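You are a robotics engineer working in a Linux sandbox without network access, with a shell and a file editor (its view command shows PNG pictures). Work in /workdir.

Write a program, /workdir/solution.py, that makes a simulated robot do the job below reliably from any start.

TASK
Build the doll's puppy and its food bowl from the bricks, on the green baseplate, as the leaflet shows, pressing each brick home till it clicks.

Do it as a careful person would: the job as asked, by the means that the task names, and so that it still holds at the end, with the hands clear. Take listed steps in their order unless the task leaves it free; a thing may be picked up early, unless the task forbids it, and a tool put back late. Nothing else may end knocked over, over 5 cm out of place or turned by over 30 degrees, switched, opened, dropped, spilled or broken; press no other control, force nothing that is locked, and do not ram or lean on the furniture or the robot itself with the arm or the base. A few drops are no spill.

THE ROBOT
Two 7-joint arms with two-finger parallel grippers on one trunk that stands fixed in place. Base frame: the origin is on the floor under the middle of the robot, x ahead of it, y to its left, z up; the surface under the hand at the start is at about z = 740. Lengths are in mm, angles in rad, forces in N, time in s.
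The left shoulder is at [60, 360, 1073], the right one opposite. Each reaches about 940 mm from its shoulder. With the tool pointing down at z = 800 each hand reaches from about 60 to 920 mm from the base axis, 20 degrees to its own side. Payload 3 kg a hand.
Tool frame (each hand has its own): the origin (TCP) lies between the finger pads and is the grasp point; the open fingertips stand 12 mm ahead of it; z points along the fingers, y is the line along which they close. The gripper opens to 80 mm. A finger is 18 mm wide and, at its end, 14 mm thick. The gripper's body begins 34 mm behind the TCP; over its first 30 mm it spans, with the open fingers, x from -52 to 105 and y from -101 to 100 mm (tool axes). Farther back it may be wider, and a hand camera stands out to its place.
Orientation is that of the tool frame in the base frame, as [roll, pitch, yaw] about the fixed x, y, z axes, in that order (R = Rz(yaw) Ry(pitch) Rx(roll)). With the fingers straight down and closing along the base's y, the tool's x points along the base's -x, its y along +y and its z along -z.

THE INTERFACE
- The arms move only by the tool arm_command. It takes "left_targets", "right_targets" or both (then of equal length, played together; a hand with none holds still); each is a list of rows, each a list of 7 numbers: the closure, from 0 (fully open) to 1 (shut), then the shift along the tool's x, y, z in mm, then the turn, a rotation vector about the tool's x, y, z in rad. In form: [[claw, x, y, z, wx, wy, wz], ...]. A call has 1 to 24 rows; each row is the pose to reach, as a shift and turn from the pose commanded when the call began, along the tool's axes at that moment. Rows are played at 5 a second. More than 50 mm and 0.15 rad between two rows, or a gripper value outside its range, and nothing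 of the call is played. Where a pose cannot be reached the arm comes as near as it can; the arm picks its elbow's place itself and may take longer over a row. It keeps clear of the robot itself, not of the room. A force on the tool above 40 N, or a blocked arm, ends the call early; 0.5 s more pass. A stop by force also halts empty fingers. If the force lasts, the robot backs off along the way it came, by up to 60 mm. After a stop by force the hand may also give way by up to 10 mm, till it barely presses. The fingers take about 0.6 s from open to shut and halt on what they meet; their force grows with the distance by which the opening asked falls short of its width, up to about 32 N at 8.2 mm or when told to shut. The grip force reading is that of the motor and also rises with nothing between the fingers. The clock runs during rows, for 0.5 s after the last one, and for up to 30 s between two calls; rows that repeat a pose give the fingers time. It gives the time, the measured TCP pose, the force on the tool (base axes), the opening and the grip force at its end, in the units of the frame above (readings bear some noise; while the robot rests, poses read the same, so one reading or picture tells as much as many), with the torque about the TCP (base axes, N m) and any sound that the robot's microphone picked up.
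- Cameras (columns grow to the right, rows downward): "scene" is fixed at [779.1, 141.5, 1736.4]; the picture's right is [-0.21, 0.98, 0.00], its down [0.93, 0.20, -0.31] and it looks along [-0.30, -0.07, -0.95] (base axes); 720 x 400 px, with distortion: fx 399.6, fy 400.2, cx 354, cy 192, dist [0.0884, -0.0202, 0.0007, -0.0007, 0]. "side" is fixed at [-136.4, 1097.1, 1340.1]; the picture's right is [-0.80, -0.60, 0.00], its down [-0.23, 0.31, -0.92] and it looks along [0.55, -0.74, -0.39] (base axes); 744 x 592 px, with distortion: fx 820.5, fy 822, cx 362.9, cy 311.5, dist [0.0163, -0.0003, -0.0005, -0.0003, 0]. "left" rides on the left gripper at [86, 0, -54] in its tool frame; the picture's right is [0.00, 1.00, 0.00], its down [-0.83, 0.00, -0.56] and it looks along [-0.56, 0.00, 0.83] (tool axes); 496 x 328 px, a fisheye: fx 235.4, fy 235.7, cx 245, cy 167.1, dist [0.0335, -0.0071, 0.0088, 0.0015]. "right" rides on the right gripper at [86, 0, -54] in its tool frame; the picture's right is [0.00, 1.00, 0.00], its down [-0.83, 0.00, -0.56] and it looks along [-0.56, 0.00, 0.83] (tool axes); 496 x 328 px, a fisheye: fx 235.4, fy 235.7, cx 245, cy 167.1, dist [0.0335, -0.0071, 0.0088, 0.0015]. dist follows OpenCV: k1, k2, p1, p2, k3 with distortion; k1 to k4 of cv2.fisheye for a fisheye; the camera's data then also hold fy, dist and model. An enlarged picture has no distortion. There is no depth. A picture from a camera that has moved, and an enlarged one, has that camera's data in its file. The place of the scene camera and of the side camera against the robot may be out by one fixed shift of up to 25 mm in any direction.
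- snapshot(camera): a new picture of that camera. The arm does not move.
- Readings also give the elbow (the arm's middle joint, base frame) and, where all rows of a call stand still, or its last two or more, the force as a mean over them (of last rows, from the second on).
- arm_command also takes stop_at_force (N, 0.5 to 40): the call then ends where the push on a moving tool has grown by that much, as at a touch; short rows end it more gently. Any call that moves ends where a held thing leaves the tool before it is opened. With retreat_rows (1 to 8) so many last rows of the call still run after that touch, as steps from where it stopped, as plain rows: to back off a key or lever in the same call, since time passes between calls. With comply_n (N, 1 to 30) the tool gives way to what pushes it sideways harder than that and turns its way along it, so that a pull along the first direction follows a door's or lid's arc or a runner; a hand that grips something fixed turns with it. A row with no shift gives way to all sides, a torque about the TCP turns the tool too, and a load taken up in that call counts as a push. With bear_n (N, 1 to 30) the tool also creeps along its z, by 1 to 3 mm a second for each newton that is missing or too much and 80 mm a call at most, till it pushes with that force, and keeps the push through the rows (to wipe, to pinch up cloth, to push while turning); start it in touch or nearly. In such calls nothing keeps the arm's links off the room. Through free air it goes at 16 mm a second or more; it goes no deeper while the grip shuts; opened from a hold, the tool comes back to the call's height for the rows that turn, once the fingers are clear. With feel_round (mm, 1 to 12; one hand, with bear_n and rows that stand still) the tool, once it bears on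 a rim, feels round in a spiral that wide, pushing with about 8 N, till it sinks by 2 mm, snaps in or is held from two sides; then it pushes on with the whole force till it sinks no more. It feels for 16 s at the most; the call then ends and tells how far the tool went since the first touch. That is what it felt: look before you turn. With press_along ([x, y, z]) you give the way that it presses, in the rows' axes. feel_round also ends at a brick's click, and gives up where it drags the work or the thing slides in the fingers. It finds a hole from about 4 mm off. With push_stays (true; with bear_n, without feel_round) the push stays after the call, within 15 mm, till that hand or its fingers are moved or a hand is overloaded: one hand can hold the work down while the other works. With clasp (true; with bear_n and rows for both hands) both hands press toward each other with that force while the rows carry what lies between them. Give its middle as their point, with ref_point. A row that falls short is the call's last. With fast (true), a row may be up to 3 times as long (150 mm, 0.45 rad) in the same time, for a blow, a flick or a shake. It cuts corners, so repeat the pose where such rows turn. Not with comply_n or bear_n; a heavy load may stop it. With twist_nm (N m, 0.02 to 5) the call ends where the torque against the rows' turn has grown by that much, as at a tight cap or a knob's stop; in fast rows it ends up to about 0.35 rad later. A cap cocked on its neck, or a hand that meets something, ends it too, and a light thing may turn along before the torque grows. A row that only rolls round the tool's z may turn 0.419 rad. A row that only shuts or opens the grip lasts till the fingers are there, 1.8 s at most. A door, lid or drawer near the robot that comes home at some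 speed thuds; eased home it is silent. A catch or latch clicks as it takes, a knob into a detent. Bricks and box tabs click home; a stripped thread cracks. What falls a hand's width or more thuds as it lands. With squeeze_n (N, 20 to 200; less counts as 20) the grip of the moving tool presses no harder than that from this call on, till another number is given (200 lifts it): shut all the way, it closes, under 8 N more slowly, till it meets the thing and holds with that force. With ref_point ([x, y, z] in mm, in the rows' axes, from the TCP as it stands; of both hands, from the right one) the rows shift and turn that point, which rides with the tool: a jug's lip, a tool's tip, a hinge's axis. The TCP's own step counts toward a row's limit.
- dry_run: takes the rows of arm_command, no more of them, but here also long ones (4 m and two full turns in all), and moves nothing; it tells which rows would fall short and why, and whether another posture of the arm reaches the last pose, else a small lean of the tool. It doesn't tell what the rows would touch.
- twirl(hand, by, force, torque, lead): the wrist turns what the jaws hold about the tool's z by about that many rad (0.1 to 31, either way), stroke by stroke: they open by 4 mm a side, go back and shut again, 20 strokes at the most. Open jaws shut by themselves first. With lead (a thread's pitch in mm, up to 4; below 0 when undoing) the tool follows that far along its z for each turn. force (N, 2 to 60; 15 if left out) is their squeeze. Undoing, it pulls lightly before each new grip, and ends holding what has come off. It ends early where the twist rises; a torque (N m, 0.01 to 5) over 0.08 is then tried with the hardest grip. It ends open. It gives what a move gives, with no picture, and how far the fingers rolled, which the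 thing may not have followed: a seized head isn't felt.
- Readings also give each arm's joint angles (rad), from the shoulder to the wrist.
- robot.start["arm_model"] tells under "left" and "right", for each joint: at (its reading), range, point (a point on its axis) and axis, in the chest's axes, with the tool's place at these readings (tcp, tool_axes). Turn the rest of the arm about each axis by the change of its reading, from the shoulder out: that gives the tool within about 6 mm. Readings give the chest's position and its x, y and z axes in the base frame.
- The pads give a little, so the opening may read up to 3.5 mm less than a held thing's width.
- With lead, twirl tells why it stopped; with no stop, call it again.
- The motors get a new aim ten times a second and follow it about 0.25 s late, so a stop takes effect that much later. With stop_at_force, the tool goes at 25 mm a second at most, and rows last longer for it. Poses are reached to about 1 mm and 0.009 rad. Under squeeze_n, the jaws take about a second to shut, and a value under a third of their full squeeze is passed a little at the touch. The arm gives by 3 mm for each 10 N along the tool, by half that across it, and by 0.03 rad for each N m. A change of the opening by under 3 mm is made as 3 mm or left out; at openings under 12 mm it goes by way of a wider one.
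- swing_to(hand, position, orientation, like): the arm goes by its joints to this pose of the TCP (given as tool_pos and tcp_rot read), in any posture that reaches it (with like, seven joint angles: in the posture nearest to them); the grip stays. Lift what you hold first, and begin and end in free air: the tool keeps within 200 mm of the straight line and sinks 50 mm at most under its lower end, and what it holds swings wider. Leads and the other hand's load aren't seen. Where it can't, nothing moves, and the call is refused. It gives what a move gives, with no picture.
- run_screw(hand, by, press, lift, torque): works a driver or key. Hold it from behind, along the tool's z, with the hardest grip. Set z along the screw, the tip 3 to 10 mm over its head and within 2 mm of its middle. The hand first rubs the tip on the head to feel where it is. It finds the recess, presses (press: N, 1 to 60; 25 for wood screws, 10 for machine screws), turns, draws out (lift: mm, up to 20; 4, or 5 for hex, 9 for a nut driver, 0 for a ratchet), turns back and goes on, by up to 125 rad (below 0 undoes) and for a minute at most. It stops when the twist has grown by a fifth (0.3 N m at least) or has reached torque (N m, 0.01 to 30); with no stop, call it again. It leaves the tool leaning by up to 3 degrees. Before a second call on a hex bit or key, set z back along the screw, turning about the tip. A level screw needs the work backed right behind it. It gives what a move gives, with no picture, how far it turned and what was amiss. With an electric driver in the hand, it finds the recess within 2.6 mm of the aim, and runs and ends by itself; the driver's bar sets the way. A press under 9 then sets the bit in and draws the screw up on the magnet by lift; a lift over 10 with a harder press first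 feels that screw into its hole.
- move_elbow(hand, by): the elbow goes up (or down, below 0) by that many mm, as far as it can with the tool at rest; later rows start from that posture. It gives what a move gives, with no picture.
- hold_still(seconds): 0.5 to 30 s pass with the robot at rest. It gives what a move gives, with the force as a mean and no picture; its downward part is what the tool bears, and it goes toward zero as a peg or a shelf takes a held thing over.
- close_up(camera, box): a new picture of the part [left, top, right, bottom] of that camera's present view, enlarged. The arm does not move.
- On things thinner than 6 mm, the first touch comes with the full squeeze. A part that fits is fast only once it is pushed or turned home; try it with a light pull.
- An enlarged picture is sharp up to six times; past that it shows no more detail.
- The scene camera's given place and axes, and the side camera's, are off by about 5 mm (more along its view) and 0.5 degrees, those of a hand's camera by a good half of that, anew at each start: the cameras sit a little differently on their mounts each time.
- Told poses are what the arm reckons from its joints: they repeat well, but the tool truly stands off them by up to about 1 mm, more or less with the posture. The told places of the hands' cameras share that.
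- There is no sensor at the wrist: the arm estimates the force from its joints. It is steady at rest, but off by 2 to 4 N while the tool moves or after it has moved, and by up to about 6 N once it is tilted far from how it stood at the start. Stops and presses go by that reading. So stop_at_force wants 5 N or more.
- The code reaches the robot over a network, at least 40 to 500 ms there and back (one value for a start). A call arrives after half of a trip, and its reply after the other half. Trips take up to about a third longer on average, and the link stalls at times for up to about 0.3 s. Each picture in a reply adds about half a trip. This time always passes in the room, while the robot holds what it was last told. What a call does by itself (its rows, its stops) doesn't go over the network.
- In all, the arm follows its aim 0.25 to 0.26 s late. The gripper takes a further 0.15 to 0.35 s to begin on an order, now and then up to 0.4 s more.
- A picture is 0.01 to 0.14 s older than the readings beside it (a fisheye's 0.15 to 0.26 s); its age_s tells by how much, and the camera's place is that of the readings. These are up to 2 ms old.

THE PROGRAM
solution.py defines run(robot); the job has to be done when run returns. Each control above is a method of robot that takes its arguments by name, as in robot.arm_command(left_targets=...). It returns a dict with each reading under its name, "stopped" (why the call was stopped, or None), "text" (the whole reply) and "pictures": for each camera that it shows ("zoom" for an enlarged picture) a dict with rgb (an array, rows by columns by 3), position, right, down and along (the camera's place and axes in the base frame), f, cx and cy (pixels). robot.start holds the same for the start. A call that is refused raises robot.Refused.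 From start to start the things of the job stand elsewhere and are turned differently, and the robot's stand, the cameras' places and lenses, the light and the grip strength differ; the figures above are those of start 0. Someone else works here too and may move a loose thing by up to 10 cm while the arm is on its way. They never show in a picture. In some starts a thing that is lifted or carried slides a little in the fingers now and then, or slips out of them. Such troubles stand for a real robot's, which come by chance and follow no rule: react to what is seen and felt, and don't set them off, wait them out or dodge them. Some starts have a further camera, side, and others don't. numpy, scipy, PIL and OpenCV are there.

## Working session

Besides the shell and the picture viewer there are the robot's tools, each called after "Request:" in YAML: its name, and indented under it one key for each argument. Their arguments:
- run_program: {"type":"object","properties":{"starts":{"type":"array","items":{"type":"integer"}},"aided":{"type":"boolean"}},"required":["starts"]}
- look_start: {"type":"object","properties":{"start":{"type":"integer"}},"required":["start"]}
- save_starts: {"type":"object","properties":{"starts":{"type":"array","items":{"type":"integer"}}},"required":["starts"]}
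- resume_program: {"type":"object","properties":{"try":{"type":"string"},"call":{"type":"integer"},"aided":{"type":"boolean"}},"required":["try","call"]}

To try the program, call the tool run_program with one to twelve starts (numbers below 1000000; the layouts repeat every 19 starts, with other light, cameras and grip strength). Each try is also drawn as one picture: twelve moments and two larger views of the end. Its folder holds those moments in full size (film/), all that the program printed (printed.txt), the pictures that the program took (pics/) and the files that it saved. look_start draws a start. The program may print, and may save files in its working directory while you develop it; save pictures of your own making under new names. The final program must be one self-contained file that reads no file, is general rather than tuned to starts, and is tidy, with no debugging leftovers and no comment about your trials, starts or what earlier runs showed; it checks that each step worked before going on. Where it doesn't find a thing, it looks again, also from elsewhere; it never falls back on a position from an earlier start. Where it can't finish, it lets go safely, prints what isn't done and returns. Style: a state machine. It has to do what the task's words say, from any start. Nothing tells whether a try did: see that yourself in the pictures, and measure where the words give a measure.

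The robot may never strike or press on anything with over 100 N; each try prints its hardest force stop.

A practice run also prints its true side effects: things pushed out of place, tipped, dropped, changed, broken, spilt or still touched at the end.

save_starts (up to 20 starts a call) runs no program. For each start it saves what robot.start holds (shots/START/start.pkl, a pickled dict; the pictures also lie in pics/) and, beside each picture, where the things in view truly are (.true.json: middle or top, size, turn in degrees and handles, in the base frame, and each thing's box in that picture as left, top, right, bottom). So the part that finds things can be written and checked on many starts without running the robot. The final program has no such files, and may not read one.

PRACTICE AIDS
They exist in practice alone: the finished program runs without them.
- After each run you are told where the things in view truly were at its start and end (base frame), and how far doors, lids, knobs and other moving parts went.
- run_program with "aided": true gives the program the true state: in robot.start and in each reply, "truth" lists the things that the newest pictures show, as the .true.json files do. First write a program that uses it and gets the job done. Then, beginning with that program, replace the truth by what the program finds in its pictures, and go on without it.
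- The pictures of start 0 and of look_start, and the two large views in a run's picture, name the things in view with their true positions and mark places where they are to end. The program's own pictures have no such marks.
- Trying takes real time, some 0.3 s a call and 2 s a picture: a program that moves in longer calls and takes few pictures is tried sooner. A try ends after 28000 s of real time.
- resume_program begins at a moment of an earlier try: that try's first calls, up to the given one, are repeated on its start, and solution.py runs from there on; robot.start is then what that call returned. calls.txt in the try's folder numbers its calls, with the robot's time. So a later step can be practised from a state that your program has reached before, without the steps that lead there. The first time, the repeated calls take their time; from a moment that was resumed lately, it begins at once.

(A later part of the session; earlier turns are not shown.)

View /workdir/v/m.png

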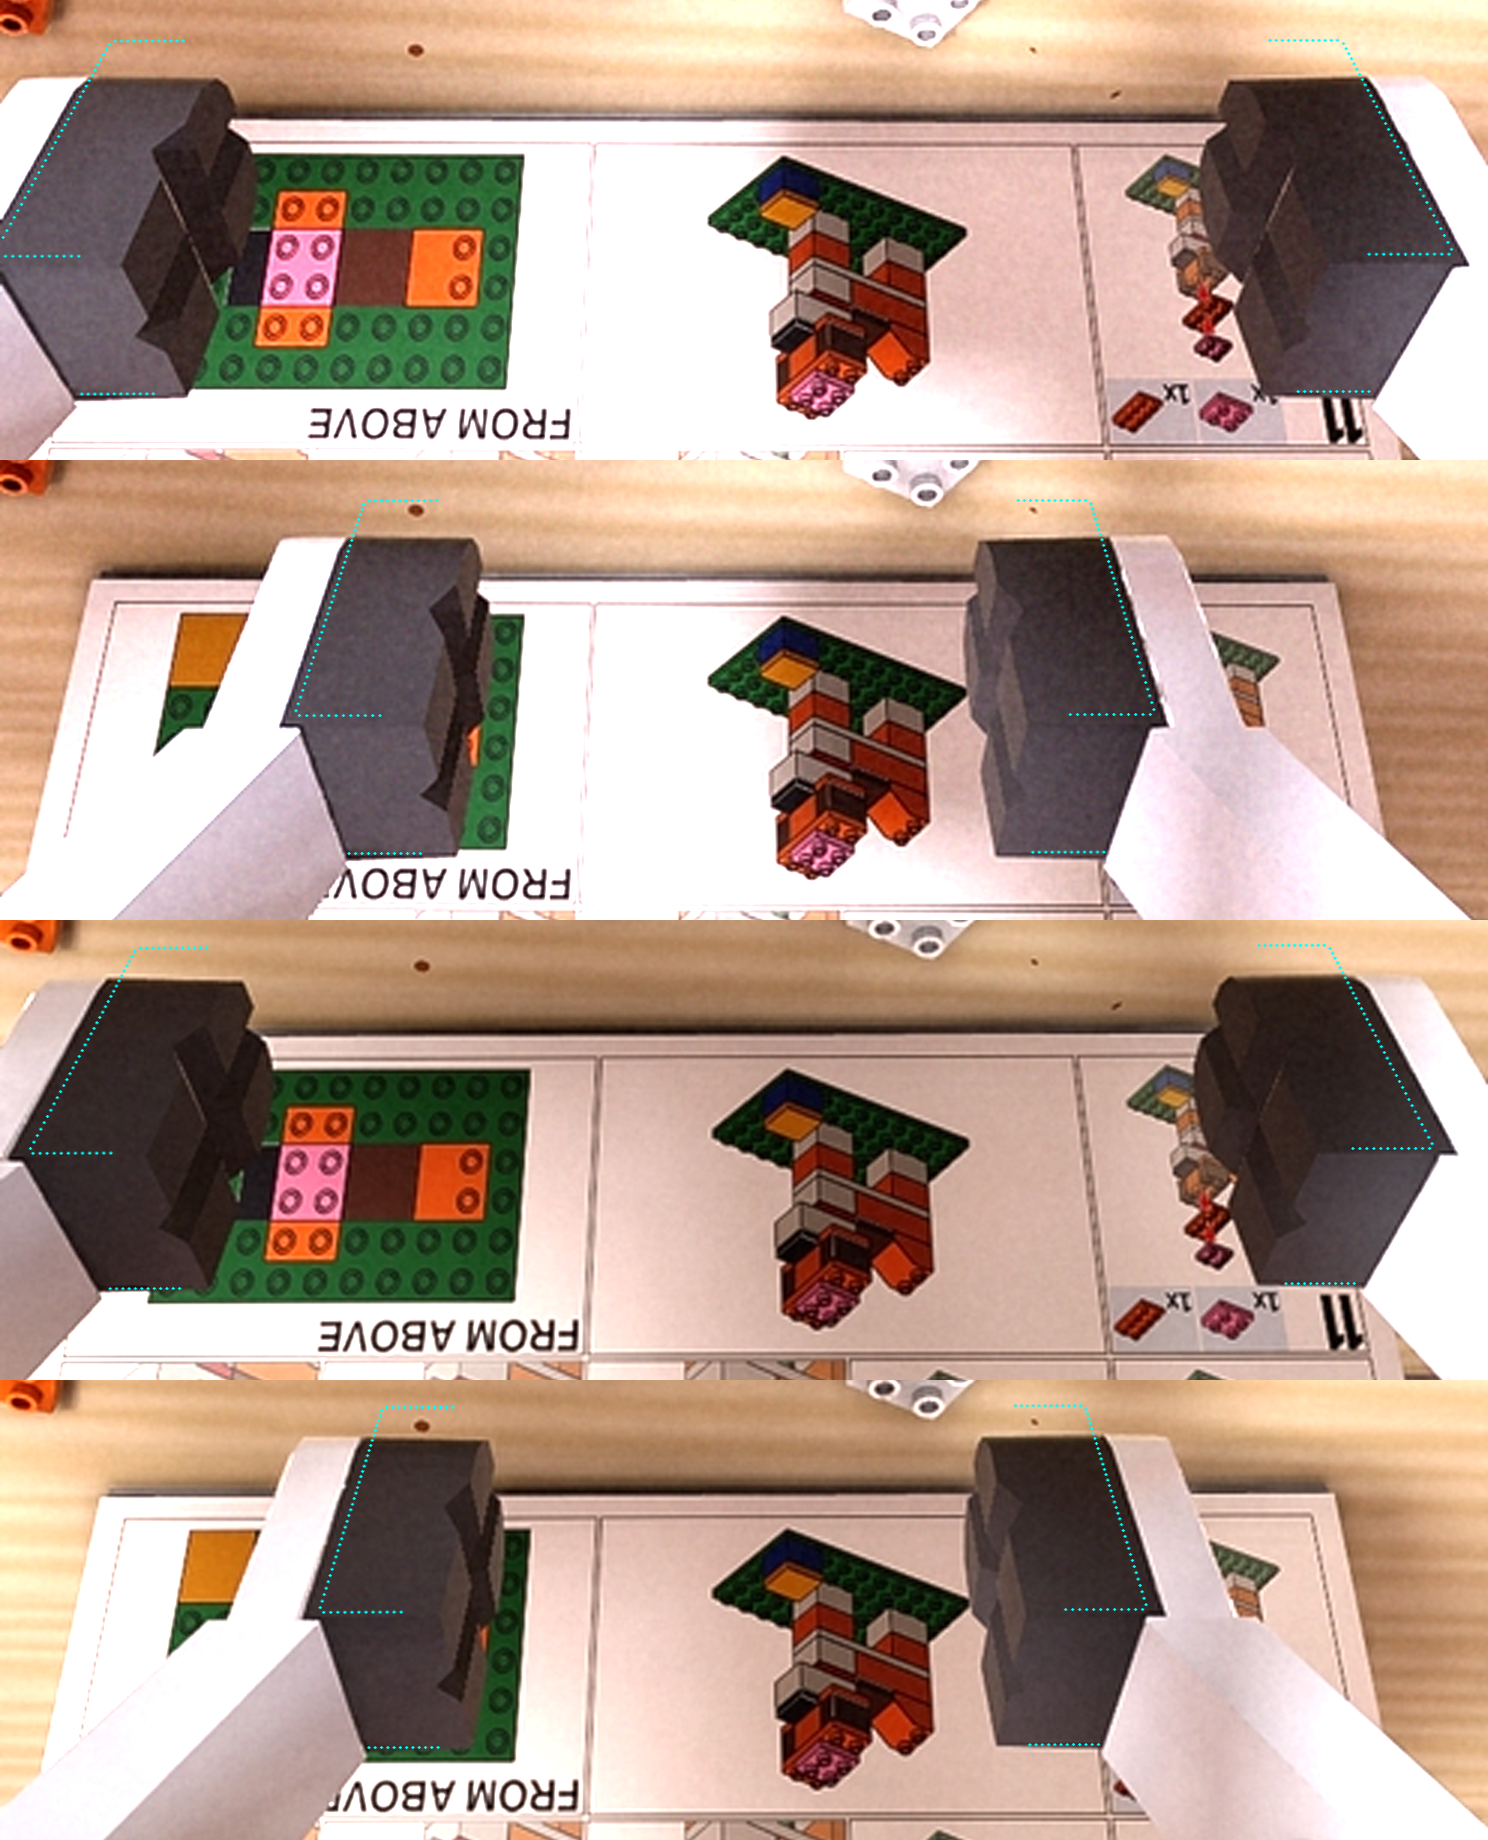

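```bash
cd /workdir; ls; wc -l src/*.py; cat src/a_model.py
```

```text
base.py
d1.py
d2.py
d3.py
d4.py
d5.py
d6.py
dv.py
e1.py
e2.py
e3.py
e4.py
e5.py
mont.py
pics
runs
shots
solution.py
src
start0
v
  204 src/a_model.py
  219 src/b_vision.py
  423 total
"""Builds the doll's puppy and its food bowl from bricks on the green baseplate.

The hand cameras find the pieces by colour and by fitting the edges of their
known shapes.  Every piece is picked, lined up with its seat in one picture that
shows both, pressed until it clicks and then looked at again.  Lengths are in mm,
angles in rad, and a pose is a 4 x 4 matrix in the robot's base frame.
"""
from dataclasses import dataclass, field

import cv2
import numpy as np
from scipy.spatial.transform import Rotation

# ---------------------------------------------------------------- geometry

QUARTER = np.pi / 2
FINGERS_DOWN = np.diag([-1.0, 1.0, -1.0, 1.0])


def shift(x=0.0, y=0.0, z=0.0):
    pose = np.eye(4)
    pose[:3, 3] = x, y, z
    return pose


def turn(x=0.0, y=0.0, z=0.0):
    pose = np.eye(4)
    pose[:3, :3] = Rotation.from_rotvec([x, y, z]).as_matrix()
    return pose


def level(x, y, z, yaw):
    return shift(x, y, z) @ turn(z=yaw)


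def inverse(pose):
    back = np.eye(4)
    back[:3, :3] = pose[:3, :3].T
    back[:3, 3] = -pose[:3, :3].T @ pose[:3, 3]
    return back


def apply(pose, points):
    return np.asarray(points, float) @ pose[:3, :3].T + pose[:3, 3]


def offset(start, end):
    """Shift and rotation vector from one pose to another, in the first one's axes."""
    step = inverse(start) @ end
    return np.r_[step[:3, 3], Rotation.from_matrix(step[:3, :3]).as_rotvec()]


def moved(pose, step):
    return pose @ shift(*step[:3]) @ turn(*step[3:])


def raised(pose, height):
    return shift(z=height) @ pose


def heading(pose):
    return np.arctan2(pose[1, 0], pose[0, 0])


def wrap(angle, period=2 * np.pi):
    return (angle + period / 2) % period - period / 2


def apart(a, b):
    """Horizontal distance between two poses."""
    return float(np.hypot(*(a[:2, 3] - b[:2, 3])))


def block(x, y, z):
    """The bounding planes (normal, distance) of a box with the given ranges."""
    return np.array([[-1, 0, 0, -x[0]], [1, 0, 0, x[1]], [0, -1, 0, -y[0]],
                     [0, 1, 0, y[1]], [0, 0, -1, -z[0]], [0, 0, 1, z[1]]], float)


def sample_lines(lines, spacing):
    """Points along line segments, clear of their ends, with their directions."""
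    points, directions = [], []
    for a, b in np.asarray(lines, float):
        length = np.linalg.norm(b - a)
        count = max(2, int(length / spacing))
        points.append(a + np.outer((np.arange(count) + 0.7) / (count + 0.4), b - a))
        directions.append(np.tile((b - a) / length, (count, 1)))
    return np.vstack(points), np.vstack(directions)


# ---------------------------------------------------------------- the bricks and the leaflet's plan

PITCH, BRICK, PLATE = 16.0, 19.2, 6.4
STUD_HEIGHT, STUD_RADIUS, BORE_RADIUS = 4.3, 4.7, 2.9
PLAY = 0.1
SLOPE_LIP = 3.2


class Shape:
    """A piece's body, studs and edges; the origin is the middle of its underside."""

    def __init__(self, long, wide, height, form="studded"):
        self.half = np.array([long, wide]) * PITCH / 2 - PLAY
        self.height = height
        self.period = 2 * np.pi if form == "sloped" else QUARTER if long == wide else np.pi
        a, b = self.half
        columns = {"studded": long, "sloped": 1, "smooth": 0}[form]
        self.studs = np.array([[(i - (long - 1) / 2) * PITCH, (j - (wide - 1) / 2) * PITCH]
                               for i in range(columns) for j in range(wide)]).reshape(-1, 2)
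        self.top = height + (STUD_HEIGHT if columns else 0.0)
        self.planes = block((-a, a), (-b, b), (0, height))
        profile = [(-a, 0), (a, 0), (a, height), (-a, height)]
        if form == "sloped":
            profile[2:3] = [(a, SLOPE_LIP), (0, height)]
            normal = np.array([height - SLOPE_LIP, 0, a]) / np.hypot(height - SLOPE_LIP, a)
            self.planes = np.vstack([self.planes, np.r_[normal, normal[2] * height]])
        self.corners = np.array([(x, y, z) for x, z in profile for y in (-b, b)])
        lines = [((x, -b, z), (x, b, z)) for x, z in profile]
        lines += [((x, y, z), (x2, y, z2)) for y in (-b, b)
                  for (x, z), (x2, z2) in zip(profile, profile[1:] + profile[:1])]
        points, directions = sample_lines(lines, 1.5)
        angle = np.arange(12) * np.pi / 6 + 0.13
        ring = np.c_[np.cos(angle), np.sin(angle), 0 * angle]
        rims = [ring * radius + [*stud, self.top]
                for stud in self.studs for radius in (STUD_RADIUS, BORE_RADIUS)]
        self.on_stud = np.arange(len(points) + 12 * len(rims)) >= len(points)
        self.points = np.vstack([points, *rims])
        self.directions = np.vstack([directions] + [ring[:, [1, 0, 2]] * [-1, 1, 0]] * len(rims))


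@dataclass(frozen=True, eq=False)
class Kind:
    name: str
    colour: str
    shape: Shape


SQUARE_BRICK, SQUARE_PLATE = Shape(2, 2, BRICK), Shape(2, 2, PLATE)
SQUARE_TILE = Shape(2, 2, PLATE, "smooth")
BASEPLATE = Kind("green baseplate", "green", Shape(10, 6, PLATE))
WHITE_2X2 = Kind("white 2x2 brick", "white", SQUARE_BRICK)
WHITE_2X3 = Kind("white 2x3 brick", "white", Shape(3, 2, BRICK))
WHITE_2X6 = Kind("white 2x6 plate", "white", Shape(6, 2, PLATE))
ORANGE_2X2 = Kind("orange 2x2 brick", "orange", SQUARE_BRICK)
ORANGE_2X4 = Kind("orange 2x4 brick", "orange", Shape(4, 2, BRICK))
ORANGE_PLATE = Kind("orange 2x4 plate", "orange", Shape(4, 2, PLATE))
ORANGE_SLOPE = Kind("orange sloped brick", "orange", Shape(2, 2, BRICK, "sloped"))
BLUE_2X2 = Kind("blue 2x2 brick", "blue", SQUARE_BRICK)
YELLOW_TILE = Kind("yellow 2x2 tile", "yellow", SQUARE_TILE)
BROWN_TILE = Kind("brown 2x2 tile", "brown", SQUARE_TILE)
BROWN_1X2 = Kind("brown 1x2 brick", "brown", Shape(2, 1, BRICK))
BLACK_TILE = Kind("black 1x2 tile", "black", Shape(2, 1, PLATE, "smooth"))
RED_PLATE = Kind("red 2x2 plate", "red", SQUARE_PLATE)
PINK_PLATE = Kind("pink 2x2 plate", "pink", SQUARE_PLATE)


@dataclass(frozen=True, eq=False)
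class Seat:
    """Where a piece belongs on the baseplate; its height is counted in plates."""
    step: int
    kind: Kind
    x: float
    y: float
    plates: int
    crosswise: bool = False

    @property
    def pose(self):
        return level(self.x, self.y, self.plates * PLATE, QUARTER * self.crosswise)


# The puppy looks along the baseplate's +x, with the bowl at its right.
PLAN = [
    Seat(2, WHITE_2X2, -48, 0, 1), Seat(2, WHITE_2X2, 16, 0, 1),
    Seat(3, ORANGE_2X2, -48, 0, 4), Seat(3, ORANGE_2X2, 16, 0, 4),
    Seat(4, BLUE_2X2, 64, -32, 1), Seat(4, YELLOW_TILE, 64, -32, 4),
    Seat(5, WHITE_2X6, -16, 0, 7),
    Seat(6, ORANGE_2X4, -32, 0, 8), Seat(6, WHITE_2X2, 16, 0, 8),
    Seat(7, BROWN_TILE, -16, 0, 11), Seat(7, RED_PLATE, 16, 0, 11),
    Seat(7, ORANGE_SLOPE, -48, 0, 11),
    Seat(8, WHITE_2X3, 24, 0, 12),
    Seat(9, BLACK_TILE, 40, 0, 15, True), Seat(9, ORANGE_PLATE, 16, 0, 15, True),
    Seat(10, ORANGE_2X2, 16, 0, 16), Seat(10, BROWN_1X2, 16, 24, 16),
    Seat(10, BROWN_1X2, 16, -24, 16),
    Seat(11, ORANGE_PLATE, 16, 0, 19, True), Seat(11, PINK_PLATE, 16, 0, 20),
]
KINDS = [BASEPLATE, *dict.fromkeys(seat.kind for seat in PLAN)]

# ---------------------------------------------------------------- the gripper, in its tool frame

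TIP = 12.0
PAD_HALF, PAD_THICKNESS, PAD_ROOT = 9.0, 8.5, -6.0


def gripper_blocks(opening):
    """The gripper as boxes, each given by its x, y and z ranges."""
    inner = opening / 2
    finger = [((-9.2, 9.2), (inner, inner + 14.5), (PAD_ROOT, TIP)),
              ((-10, 10), (inner + 9, inner + 21), (-13, -4)),
              ((-10.5, 10.5), (inner + 14, inner + 26.5), (-35, -13))]
    mirrored = [(x, (-y[1], -y[0]), z) for x, y, z in finger]
    return finger + mirrored + [((-22, 22), (-101, 101), (-60, -34))]
```

```bash
cd /workdir; cat src/b_vision.py; cat dv.py; cat base.py
```

```text
# ---------------------------------------------------------------- fitting edges in pictures

BINS = 12


class View:
    """A picture without distortion, with its camera's pose (x right, y down, z ahead)."""

    def __init__(self, rgb, pose, focal, centre):
        self.rgb, self.pose, self.focal, self.centre = rgb, pose, focal, np.asarray(centre, float)
        self.eye = pose[:3, 3]
        self._slopes, self._votes = {}, {}

    def project(self, points):
        local = apply(inverse(self.pose), points)
        return self.centre + self.focal * local[..., :2] / np.maximum(local[..., 2:], 1.0)

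    def on_plane(self, pixels, z):
        pixels = np.asarray(pixels, float)
        rays = np.concatenate([(pixels - self.centre) / self.focal, np.ones_like(pixels[..., :1])], -1)
        rays = rays @ self.pose[:3, :3].T
        return self.eye + rays * (z - self.eye[2]) / rays[..., 2:]

    def contains(self, pixels, margin=3):
        size = np.array(self.rgb.shape[1::-1])
        return np.all((pixels >= margin) & (pixels < size - margin), axis=-1)

    def scale(self, point):
        """Pixels per mm at a point."""
        return self.focal / ((point - self.eye) @ self.pose[:3, 2])

    def slopes(self, blur):
        """The colour gradients and the strength that sets an edge apart from the grain."""
        if blur not in self._slopes:
            tone = np.log(cv2.GaussianBlur(self.rgb.astype(np.float32), (0, 0), blur) + 24.0)
            across = cv2.Sobel(tone, cv2.CV_32F, 1, 0, scale=blur / 8)
            down = cv2.Sobel(tone, cv2.CV_32F, 0, 1, scale=blur / 8)
            grain = np.median(np.sqrt((across[::3, ::3] ** 2 + down[::3, ::3] ** 2).sum(-1)))
            self._slopes[blur] = across, down, 0.012 + 1.5 * float(grain)
        return self._slopes[blur]

    def votes(self, blur):
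        """For each edge direction, how much each pixel looks like such an edge (0 to 1)."""
        if blur not in self._votes:
            across, down, grain = self.slopes(blur)
            xx, xy, yy = ((a * b).sum(-1) for a, b in ((across, across), (across, down), (down, down)))
            maps = []
            for angle in np.arange(BINS) * np.pi / BINS:
                c, s = np.float32(np.cos(angle)), np.float32(np.sin(angle))
                normal = np.maximum(c * c * xx + 2 * c * s * xy + s * s * yy, 0)
                maps.append(normal / (normal + 4 * np.maximum(xx + yy - normal, 0) + grain ** 2))
            self._votes[blur] = np.stack(maps)
        return self._votes[blur]


def shaded_by_solid(planes, eye, points):
    """Which points a convex solid hides from the eye."""
    start = planes[:, :3] @ eye - planes[:, 3] + 0.08
    rate = (points - eye) @ planes[:, :3].T
    cross = -start / np.where(np.abs(rate) < 1e-9, 1e-9, rate)
    enter = np.where(rate < 0, cross, 0).max(1)
    leave = np.where(rate >= 0, cross, 1).min(1)
    return enter < np.minimum(leave, 1)


def shaded_by_piece(shape, pose, eye, points):
    back = inverse(pose)
    eye, points = apply(back, eye), apply(back, points)
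    hidden = shaded_by_solid(shape.planes, eye, points)
    if len(shape.studs) and eye[2] > shape.top:
        low, high = shape.studs.min(0), shape.studs.max(0)
        for z in np.linspace(shape.height, shape.top, 3):
            below = points[:, 2] < min(z + 0.01, shape.top - 0.1)
            part = (z - eye[2]) / np.minimum(points[:, 2:] - eye[2], -1e-6)
            at = eye[:2] + part * (points[:, :2] - eye[:2])
            stud = np.clip(low + np.round((at - low) / PITCH) * PITCH, low, high)
            hidden |= below & (np.linalg.norm(at - stud, axis=1) < STUD_RADIUS + 0.3)
    return hidden


@dataclass
class Edges:
    """Edge samples of a rigid body, in its own frame."""
    points: np.ndarray
    directions: np.ndarray
    on_stud: np.ndarray

    def __len__(self):
        return len(self.points)

    def __getitem__(self, pick):
        return Edges(self.points[pick], self.directions[pick], self.on_stud[pick])

    def in_picture(self, view, pose):
        """Pixels, unit normals, and the pixels' derivatives by the body's six motions."""
        to_camera = inverse(view.pose) @ pose
        local = apply(to_camera, self.points)
        depth = np.maximum(local[:, 2], 1.0)
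        flat = local[:, :2] / depth[:, None]
        axes = to_camera[:3, :3]
        by_shift = (axes[:2] - flat[:, :, None] * axes[2]) * (view.focal / depth)[:, None, None]
        by_turn = np.cross(self.points[:, None, :], by_shift)
        along = np.einsum("nij,nj->ni", by_shift, self.directions)
        normals = along[:, ::-1] * [1, -1] / (np.linalg.norm(along, axis=1, keepdims=True) + 1e-9)
        return view.centre + view.focal * flat, normals, np.concatenate([by_shift, by_turn], 2)


def visible_edges(view, parts, pose, others=(), gripper=None):
    """The edges that a view shows of a body made of parts: (shape, pose in the body).

    Other pieces (shape, pose) and the gripper (pose, opening) may hide some of them.
    """
    edges = Edges(np.vstack([apply(at, shape.points) for shape, at in parts]),
                  np.vstack([shape.directions @ at[:3, :3].T for shape, at in parts]),
                  np.concatenate([shape.on_stud for shape, _ in parts]))
    edges = edges[view.contains(view.project(apply(pose, edges.points)))]
    for shape, at in [(shape, pose @ at) for shape, at in parts] + list(others):
        edges = edges[~shaded_by_piece(shape, at, view.eye, apply(pose, edges.points))]
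    if gripper is not None:
        back = inverse(gripper[0])
        for ranges in gripper_blocks(gripper[1]):
            planes = block(*ranges) + [0, 0, 0, 0.5]
            edges = edges[~shaded_by_solid(planes, apply(back, view.eye),
                                           apply(back @ pose, edges.points))]
    return edges


def edge_votes(view, pixels, normals, blur):
    """The picture's support for edges at the given pixels; any leading axes are kept."""
    votes = view.votes(blur)
    bins = np.round(np.arctan2(normals[:, 1], normals[:, 0]) * BINS / np.pi).astype(int) % BINS
    column = np.clip(np.rint(pixels[..., 0]).astype(np.int32), 0, votes.shape[2] - 1)
    row = np.clip(np.rint(pixels[..., 1]).astype(np.int32), 0, votes.shape[1] - 1)
    return votes[bins, row, column]


def blur_for(pixels):
    return min((1.0, 1.5, 2.2, 3.2, 4.5), key=lambda blur: abs(blur - pixels))


def search_pose(view, edges, pose, reach, spacing=0.7, most=260):
    """The best supported pose on a grid; reach gives the range of each of the six motions."""
    edges = edges[np.unique(np.linspace(0, len(edges) - 1, most).astype(int))]
    scale = view.scale(apply(pose, edges.points.mean(0)))
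    lever = np.sqrt((edges.points ** 2).sum(1).mean())
    steps = np.r_[[spacing] * 3, [1.3 * spacing / lever] * 3]
    axes = [np.arange(-np.ceil(r / s), np.ceil(r / s) + 1) * s for r, s in zip(reach, steps)]
    shifts = np.stack(np.meshgrid(*axes[:3]), -1).reshape(-1, 3)
    best, best_score = pose, -np.inf
    for angles in np.stack(np.meshgrid(*axes[3:]), -1).reshape(-1, 3):
        turned = pose @ turn(*angles)
        _, normals, _ = edges.in_picture(view, turned)
        points = apply(turned, edges.points) + (shifts @ pose[:3, :3].T)[:, None]
        score = edge_votes(view, view.project(points), normals, blur_for(0.45 * spacing * scale)).mean(1)
        if score.max() > best_score:
            best, best_score = pose @ shift(*shifts[score.argmax()]) @ turn(*angles), score.max()
    return best


def nearest_edges(view, pixels, normals, window, blur):
    """How far along its normal each sample lies from the picture's edge, and that edge's weight."""
    across, down, grain = view.slopes(blur)
    reach = np.linspace(-window, window, 2 * int(np.ceil(window / 0.6)) + 1)
    at = (pixels[:, None] + reach[:, None] * normals[:, None]).astype(np.float32)
    gx, gy = (cv2.remap(image, at[..., 0], at[..., 1], cv2.INTER_LINEAR) for image in (across, down))
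    nx, ny = normals[:, 0, None, None], normals[:, 1, None, None]
    strength = ((gx * nx + gy * ny) ** 2).sum(-1)
    quality = strength / (strength + 4 * ((gx * ny - gy * nx) ** 2).sum(-1) + grain ** 2)
    strength = np.sqrt(strength)
    peak = (strength[:, 1:-1] >= strength[:, :-2]) & (strength[:, 1:-1] > strength[:, 2:])
    merit = peak * (quality * strength ** 0.3 * np.exp(-(reach / window) ** 2))[:, 1:-1]
    rows, index = np.arange(len(pixels)), merit.argmax(1) + 1
    before, top, after = (strength[rows, index + k] for k in (-1, 0, 1))
    between = np.clip(0.5 * (after - before) / (2 * top - before - after + 1e-9), -0.5, 0.5)
    return reach[index] + between * (reach[1] - reach[0]), quality[rows, index] * peak.any(1)


def refine_pose(sightings, pose, prior, spread, window=1.0):
    """Least-squares pose from (view, edges) pairs, held to a prior pose by the given spread."""
    stiffness = np.diag(1.0 / np.square(spread))
    for width in window * np.array([1.0, 1.0, 0.7, 0.7, 0.5, 0.5]):
        matrix, pull = stiffness.copy(), stiffness @ offset(pose, prior)
        for view, edges in sightings:
            scale = view.scale(apply(pose, edges.points.mean(0)))
            pixels, normals, motion = edges.in_picture(view, pose)
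            reach = max(width * scale, 1.8)
            error, weight = nearest_edges(view, pixels, normals, reach, blur_for(0.15 * scale))
            rows = np.einsum("ni,nij->nj", normals, motion)
            weight = weight / (1 + (error / (0.4 * reach)) ** 2) / (0.6 * scale) ** 2
            matrix += rows.T @ (rows * weight[:, None])
            pull += rows.T @ (error * weight)
        pose = moved(pose, np.linalg.solve(matrix, pull))
    return pose


def support(view, edges, pose):
    """How well the picture bears out the edges at this pose, from 0 to 1."""
    if len(edges) < 8:
        return 0.0
    scale = view.scale(apply(pose, edges.points.mean(0)))
    pixels, normals, _ = edges.in_picture(view, pose)
    near = max(0.3 * scale, 0.8)
    error, weight = nearest_edges(view, pixels, normals, 2 * near, blur_for(0.15 * scale))
    return float(np.mean(weight * np.exp(-0.5 * (error / near) ** 2)))


def pad_edges(opening):
    """The edges of the black finger pads that a hand's camera sees."""
    lines = []
    for side in (-1, 1):
        inner, outer = side * (opening / 2 + 2.5), side * (opening / 2 + PAD_THICKNESS)
        lines += [((PAD_HALF, outer, TIP), (PAD_HALF, outer, PAD_ROOT)),
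                  ((PAD_HALF, inner, TIP), (PAD_HALF, outer, TIP)),
                  ((PAD_HALF, inner, PAD_ROOT), (PAD_HALF, outer, PAD_ROOT)),
                  ((-PAD_HALF, inner, PAD_ROOT), (-PAD_HALF, outer, PAD_ROOT))]
    points, directions = sample_lines(lines, 0.5)
    return Edges(points, directions, np.zeros(len(points), bool))


import pickle,time,sys,glob
exec(''.join(open(f).read() for f in sorted(glob.glob('/workdir/src/[a-y]_*.py'))))
np.set_printoptions(precision=2,suppress=True,linewidth=200)
def campose(p):
    T=np.eye(4);M=np.stack([p['right'],p['down'],p['along']],1);U,_,V=np.linalg.svd(M);T[:3,:3]=U@V;T[:3,3]=p['position'];return T
def mkview(p,corr=np.eye(4)): return View(p['rgb'],campose(p)@corr,p['f'],(p['cx'],p['cy']))
def tool(r):
    T=np.eye(4);T[:3,:3]=r['R'];T[:3,3]=r['p'];return T
def draw(view,items,k=2,gain=1.3):
    im=cv2.convertScaleAbs(cv2.resize(view.rgb,None,fx=k,fy=k,interpolation=cv2.INTER_CUBIC),alpha=gain)
    for n,(e,pose) in enumerate(items):
        for u in view.project(apply(pose,e.points)):
            cv2.circle(im,tuple(int(round(((x+.5)*k-.5)*16)) for x in u),14,[(0,255,255),(255,0,255),(0,255,0),(255,255,0)][n%4],-1,cv2.LINE_AA,4)
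    return im
def save(ims,cols,name='m'):
    h=max(i.shape[0] for i in ims);w=max(i.shape[1] for i in ims)
    o=np.zeros((h*((len(ims)+cols-1)//cols),w*cols,3),np.uint8)
    for n,i in enumerate(ims): o[h*(n//cols):h*(n//cols)+i.shape[0],w*(n%cols):w*(n%cols)+i.shape[1]]=i
    cv2.imwrite(f'/workdir/v/{name}.png',o[...,::-1])
import time, pickle
import numpy as np, cv2
from scipy.spatial.transform import Rotation as Rot
from PIL import Image
np.set_printoptions(precision=2,suppress=True,linewidth=200)
def down(yaw):
    return Rot.from_euler('z',yaw).as_matrix()@np.diag([-1.,1,-1])
class Arm:
    def __init__(s,robot,hand,r=None):
        s.robot=robot;s.hand=hand;s.claw=0;s.read(r or robot.start)
    def read(s,r):
        s.r=r
        s.p=np.array(r[s.hand+'_tool_pos']);s.R=Rot.from_euler('xyz',r[s.hand+'_tcp_rot']).as_matrix()
        s.w=r[s.hand+'_width'];s.F=np.array(r[s.hand+'_wrist_force']);s.q=np.array(r[s.hand+'_joint angles'])
    def cmd(s,rows,**k):
        t=time.time()
        r=s.robot.arm_command(**{s.hand+'_targets':[[float(x) for x in q] for q in rows]},**k);s.read(r)
        print('cmd',len(rows),k,'t',r['t'],'p',s.p,'rpy',r[s.hand+'_tcp_rot'],'F',s.F,'w',s.w,r['stopped'],list(r['pictures']),'real %.1f'%(time.time()-t))
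        return r
    def go(s,p,R=None,step=40,**k):
        R=s.R if R is None else R
        while True:
            d=s.R.T@(np.array(p)-s.p);w=Rot.from_matrix(s.R.T@R).as_rotvec()
            n=int(max(1,np.ceil(np.linalg.norm(d)/step),np.ceil(np.linalg.norm(w)/.14)))
            r=s.cmd([[s.claw,*(d*i/n),*(w*i/n)] for i in range(1,min(n,24)+1)],**k)
            if n<=24: return r
    def zoom(s,box,name=None):
        t=time.time()
        r=s.robot.close_up(camera=s.hand,box=[float(b) for b in box]);p=r['pictures']['zoom']
        print('zoom',box,p['f'],p['cx'],p['cy'],p['rgb'].shape,'real %.1f'%(time.time()-t),list(r.keys()))
        if name: Image.fromarray(p['rgb']).save(name+'.png')
        return p
REC=[]
def fish(cam,P):
    P=np.atleast_2d(P)-cam['position']
    x,y,z=P@cam['right'],P@cam['down'],P@cam['along']
    r=np.hypot(x,y)+1e-9;t=np.arctan2(r,z);k=cam['dist']
    td=t*(1+k[0]*t**2+k[1]*t**4+k[2]*t**6+k[3]*t**8)
    return np.stack([cam['cx']+cam['f']*td*x/r,cam['cy']+cam['fy']*td*y/r],1)
def camnow(a):
    st=a.robot.start;c=dict(st['pictures'][a.hand])
    p0=np.array(st[a.hand+'_tool_pos']);R0=Rot.from_euler('xyz',st[a.hand+'_tcp_rot']).as_matrix()
    M=a.R@R0.T
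    c['position']=a.p+M@(c['position']-p0)
    for k in('right','down','along'):c[k]=M@c[k]
    return c
def shot(a,P,rad,tag):
    c=camnow(a);u=fish(c,P)[0];h=rad*c['f']/np.linalg.norm(np.array(P)-c['position'])
    box=[max(0,u[0]-h),max(0,u[1]-h),min(496,u[0]+h),min(328,u[1]+h)]
    r=a.robot.close_up(camera=a.hand,box=[float(b) for b in box]);p=r['pictures']['zoom']
    REC.append(dict(tag=tag,pic=p,p=a.p.copy(),R=a.R.copy(),w=a.w,hand=a.hand,truth=r.get('truth')))
    Image.fromarray(p['rgb']).save('%03d_%s.png'%(len(REC)-1,tag))
    return r
def dump(): pickle.dump(REC,open('rec.pkl','wb'))
def extra(r): 
    print('     |',' | '.join(l for l in r['text'].split('\n') if not l.startswith(('left_','right_','chest','t:')) and 'joints allow' not in l))
```

```bash
cd /workdir; cat d6.py; cat d5.py; cat d1.py; cat e5.py; ls runs runs/006_start2 /tmp/sg*
```

```text
from dv import *
from scipy.optimize import least_squares
R=pickle.load(open('runs/004_start0/rec.pkl','rb'))
M0=None
for r in R[:16]:
    M=inverse(tool(r))@campose(r['pic'])
    if M0 is None: M0=M
    print(r['tag'],M[:3,3],1000*Rotation.from_matrix(M[:3,:3]@M0[:3,:3].T).as_rotvec())
for s in(0,2,8,18):
  R=pickle.load(open(f'runs/006_start{s}/rec.pkl','rb'))
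  for h in('left','right'):
    Ms=[inverse(tool(r))@campose(r['pic']) for r in R if r.get('hand')==h]
    A=np.array([np.r_[M[:3,3],1000*Rotation.from_matrix(M[:3,:3]@M0[:3,:3].T).as_rotvec()] for M in Ms])
    print(s,h,A.mean(0),A.std(0))
print(M0)
from dv import *
from scipy.optimize import least_squares
ims=[]
MN=np.eye(4);a=np.radians(34.3);MN[:3,:3]=np.array([[0,1,0],[-np.cos(a),0,-np.sin(a)],[-np.sin(a),0,np.cos(a)]]).T;MN[:3,3]=86.3,0,-54
for s in(0,2,8,18):
  R=pickle.load(open(f'runs/006_start{s}/rec.pkl','rb'))
  for h in('left','right'):
    C=[r for r in R if r['tag']=='calib' and r['hand']==h];F=[r for r in R if r['tag']=='fingers' and r['hand']==h]
    if not C: continue
    b=[t for t in C[0]['truth'] if 'green' in t['name']][0];p0=level(*b['centre'][:2],740,np.radians(b['yaw']))
    obs=[]
    for r in C:
        v=mkview(r['pic']);e=visible_edges(v,[(BASEPLATE.shape,np.eye(4))],p0,gripper=(tool(r),r['w']))
        p=search_pose(v,e,p0,[8,8,5,0,0,.03],1.0)
        for it in range(3):
            e=visible_edges(v,[(BASEPLATE.shape,np.eye(4))],p,gripper=(tool(r),r['w']))
            p=refine_pose([(v,e)],p,p0,[10,10,10,1,1,1])
        obs.append((v.pose,inverse(v.pose)@p,support(v,e,p),tool(r)@MN))
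    for k in(0,3):
      def res(x):
        X=moved(np.eye(4),x[:6]);B=moved(p0,[x[6],x[7],0,0,0,x[8]])
        return np.concatenate([offset(B,o[k]@X@o[1])*[1,1,1,300,300,300] for o in obs]+[x[3:6]*50,x[8:]*30])
      sol=least_squares(res,np.zeros(9));X=moved(np.eye(4),sol.x[:6]);M=MN
      rr=sol.fun[:24].reshape(4,6)
      print(s,h,k,'sup',np.array([o[2] for o in obs]),'cam err in tool',(M@X)[:3,3]-M[:3,3],'rot',M[:3,:3]@sol.x[3:6]*1000,'rms',np.sqrt(np.mean(rr**2,0)),'B',sol.x[6:8])
    sg=[]
    for r in F:
        v=View(r['pic']['rgb'],M@X,r['pic']['f'],(r['pic']['cx'],r['pic']['cy']));sg.append((v,pad_edges(r['w'])))
    if s==2: ims+= [draw(v,[(e,np.eye(4))],3,1.8)[540:1000] for v,e in sg[:2]]
    pickle.dump(sg,open(f'/tmp/sg{s}{h}.pkl','wb'))
save(ims,1)
import pickle,numpy as np,cv2,sys
from scipy.spatial.transform import Rotation as Rot
np.set_printoptions(precision=2,suppress=True,linewidth=200)
def proj(c,P):
    P=P-c['position'];z=P@c['along']
    return np.stack([c['cx']+c['f']*(P@c['right'])/z,c['cy']+c['f']*(P@c['down'])/z],-1)
def mosaic(pics,x0,x1,y0,y1,res):
    X,Y=np.meshgrid(np.arange(x1,x0,-res),np.arange(y1,y0,-res),indexing='ij')
    P=np.stack([X,Y,0*X+740],-1);acc=np.zeros(X.shape+(3,));W=np.zeros(X.shape)
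    for c in pics:
        u=proj(c,P).astype(np.float32);h,w=c['rgb'].shape[:2]
        wt=np.clip(np.minimum(np.minimum(u[...,0],w-1-u[...,0]),np.minimum(u[...,1],h-1-u[...,1])),0,20)*c['f']**2
        acc+=cv2.remap(c['rgb'],u[...,0],u[...,1],cv2.INTER_LINEAR)*wt[...,None];W+=wt
    return (acc/np.maximum(W,1e-9)[...,None]).astype(np.uint8)
if __name__=='__main__':
  R=pickle.load(open('runs/006_start0/rec.pkl','rb'))
  for r in R:
    if r['tag'] in('calib','fingers','step'):
        b=[t['centre'] for t in r['truth'] if 'green' in t['name']]
        print(r['tag'],r['hand'],r['p'],b,r['pic']['position'],r['pic']['right'],r['pic']['f'],r['pic']['cx'])
  S=[r for r in R if r['tag']=='step']
  g=[cv2.cvtColor(r['pic']['rgb'],cv2.COLOR_RGB2GRAY).astype(np.float32) for r in S]
  for k in range(1,len(S)):
    M=np.eye(2,3,dtype=np.float32);_,M=cv2.findTransformECC(g[k-1],g[k],M,cv2.MOTION_EUCLIDEAN)
    c=M@[248,248,1]-248
    print(k,c/S[k]['pic']['f']*140,M[1,0]*1000)
  for s in (0,2,8,18):
    R=pickle.load(open(f'runs/006_start{s}/rec.pkl','rb'))
    ims=[]
    for k,(x0,x1) in enumerate(((310,730),(590,1030))):
        ims.append(np.hstack([mosaic([r['pic'] for r in R if r['tag']==f'survey_{h}{k}'],x0,x1,y0-345,y0+345,.9) for h,y0 in(('left',270),('right',-250))]))
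    cv2.imwrite(f'v/sv{s}.png',np.vstack(ims[::-1])[...,::-1])
    print([round(r['pic']['f']) for r in R if r['tag'].startswith('survey_left')])
def zs(robot,cam,P,rad,tag):
    c=robot.start['pictures'][cam];d=np.array(P)-c['position'];z=d@c['along']
    u=c['cx']+c['f']*(d@c['right'])/z;v=c['cy']+c['f']*(d@c['down'])/z;h=rad*c['f']/z
    H,W=c['rgb'].shape[:2]
    p=robot.close_up(camera=cam,box=[max(0,u-h),max(0,v-h),min(W,u+h),min(H,v+h)])['pictures']['zoom']
    REC.append(dict(tag=tag,pic=p,p=A.p.copy(),R=A.R.copy()));Image.fromarray(p['rgb']).save('%03d_%s.png'%(len(REC)-1,tag))
def run(robot):
    import builtins
    global A
    pr=builtins.print;builtins.print=lambda *a,**k:None
    A=a=Arm(robot,'left')
    c=robot.start['pictures']['side']
    P=np.array([500,380,1000.]);d=P+[0,0,40]-c['position'];az=np.arctan2(d[1],d[0]);el=np.arctan2(-d[2],np.hypot(d[0],d[1]))
    T=Rot.from_rotvec(el*np.array([-np.sin(az),np.cos(az),0])).as_matrix()
    a.go(P,T@down(az+np.pi/2));a.go(P,T@down(az+np.pi/2))
    zs(robot,'side',a.p-a.R[:,2]*70,130,'xz')
    a.go(P,T@down(az));a.go(P,T@down(az))
    zs(robot,'side',a.p-a.R[:,2]*70,130,'yz')
    zs(robot,'side',a.p-a.R[:,2]*15,60,'yzf')
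    a.go([420,380,1100],down(0))
    for cam in('side','scene'):
        zs(robot,cam,[480,640,760],110,'clutter_'+cam)
        zs(robot,cam,[830,100,840],260,'leaflet_'+cam)
    dump()
/tmp/sg0left.pkl
/tmp/sg0right.pkl
/tmp/sg18left.pkl
/tmp/sg2left.pkl
/tmp/sg2right.pkl
/tmp/sg8left.pkl

runs:
002_start0
003_start0
004_start0
005_start0
006_start0
006_start18
006_start2
006_start8
007_start0

runs/006_start2:
calls.txt
film
film.png
pics
printed.txt
rec.pkl
solution.py
```

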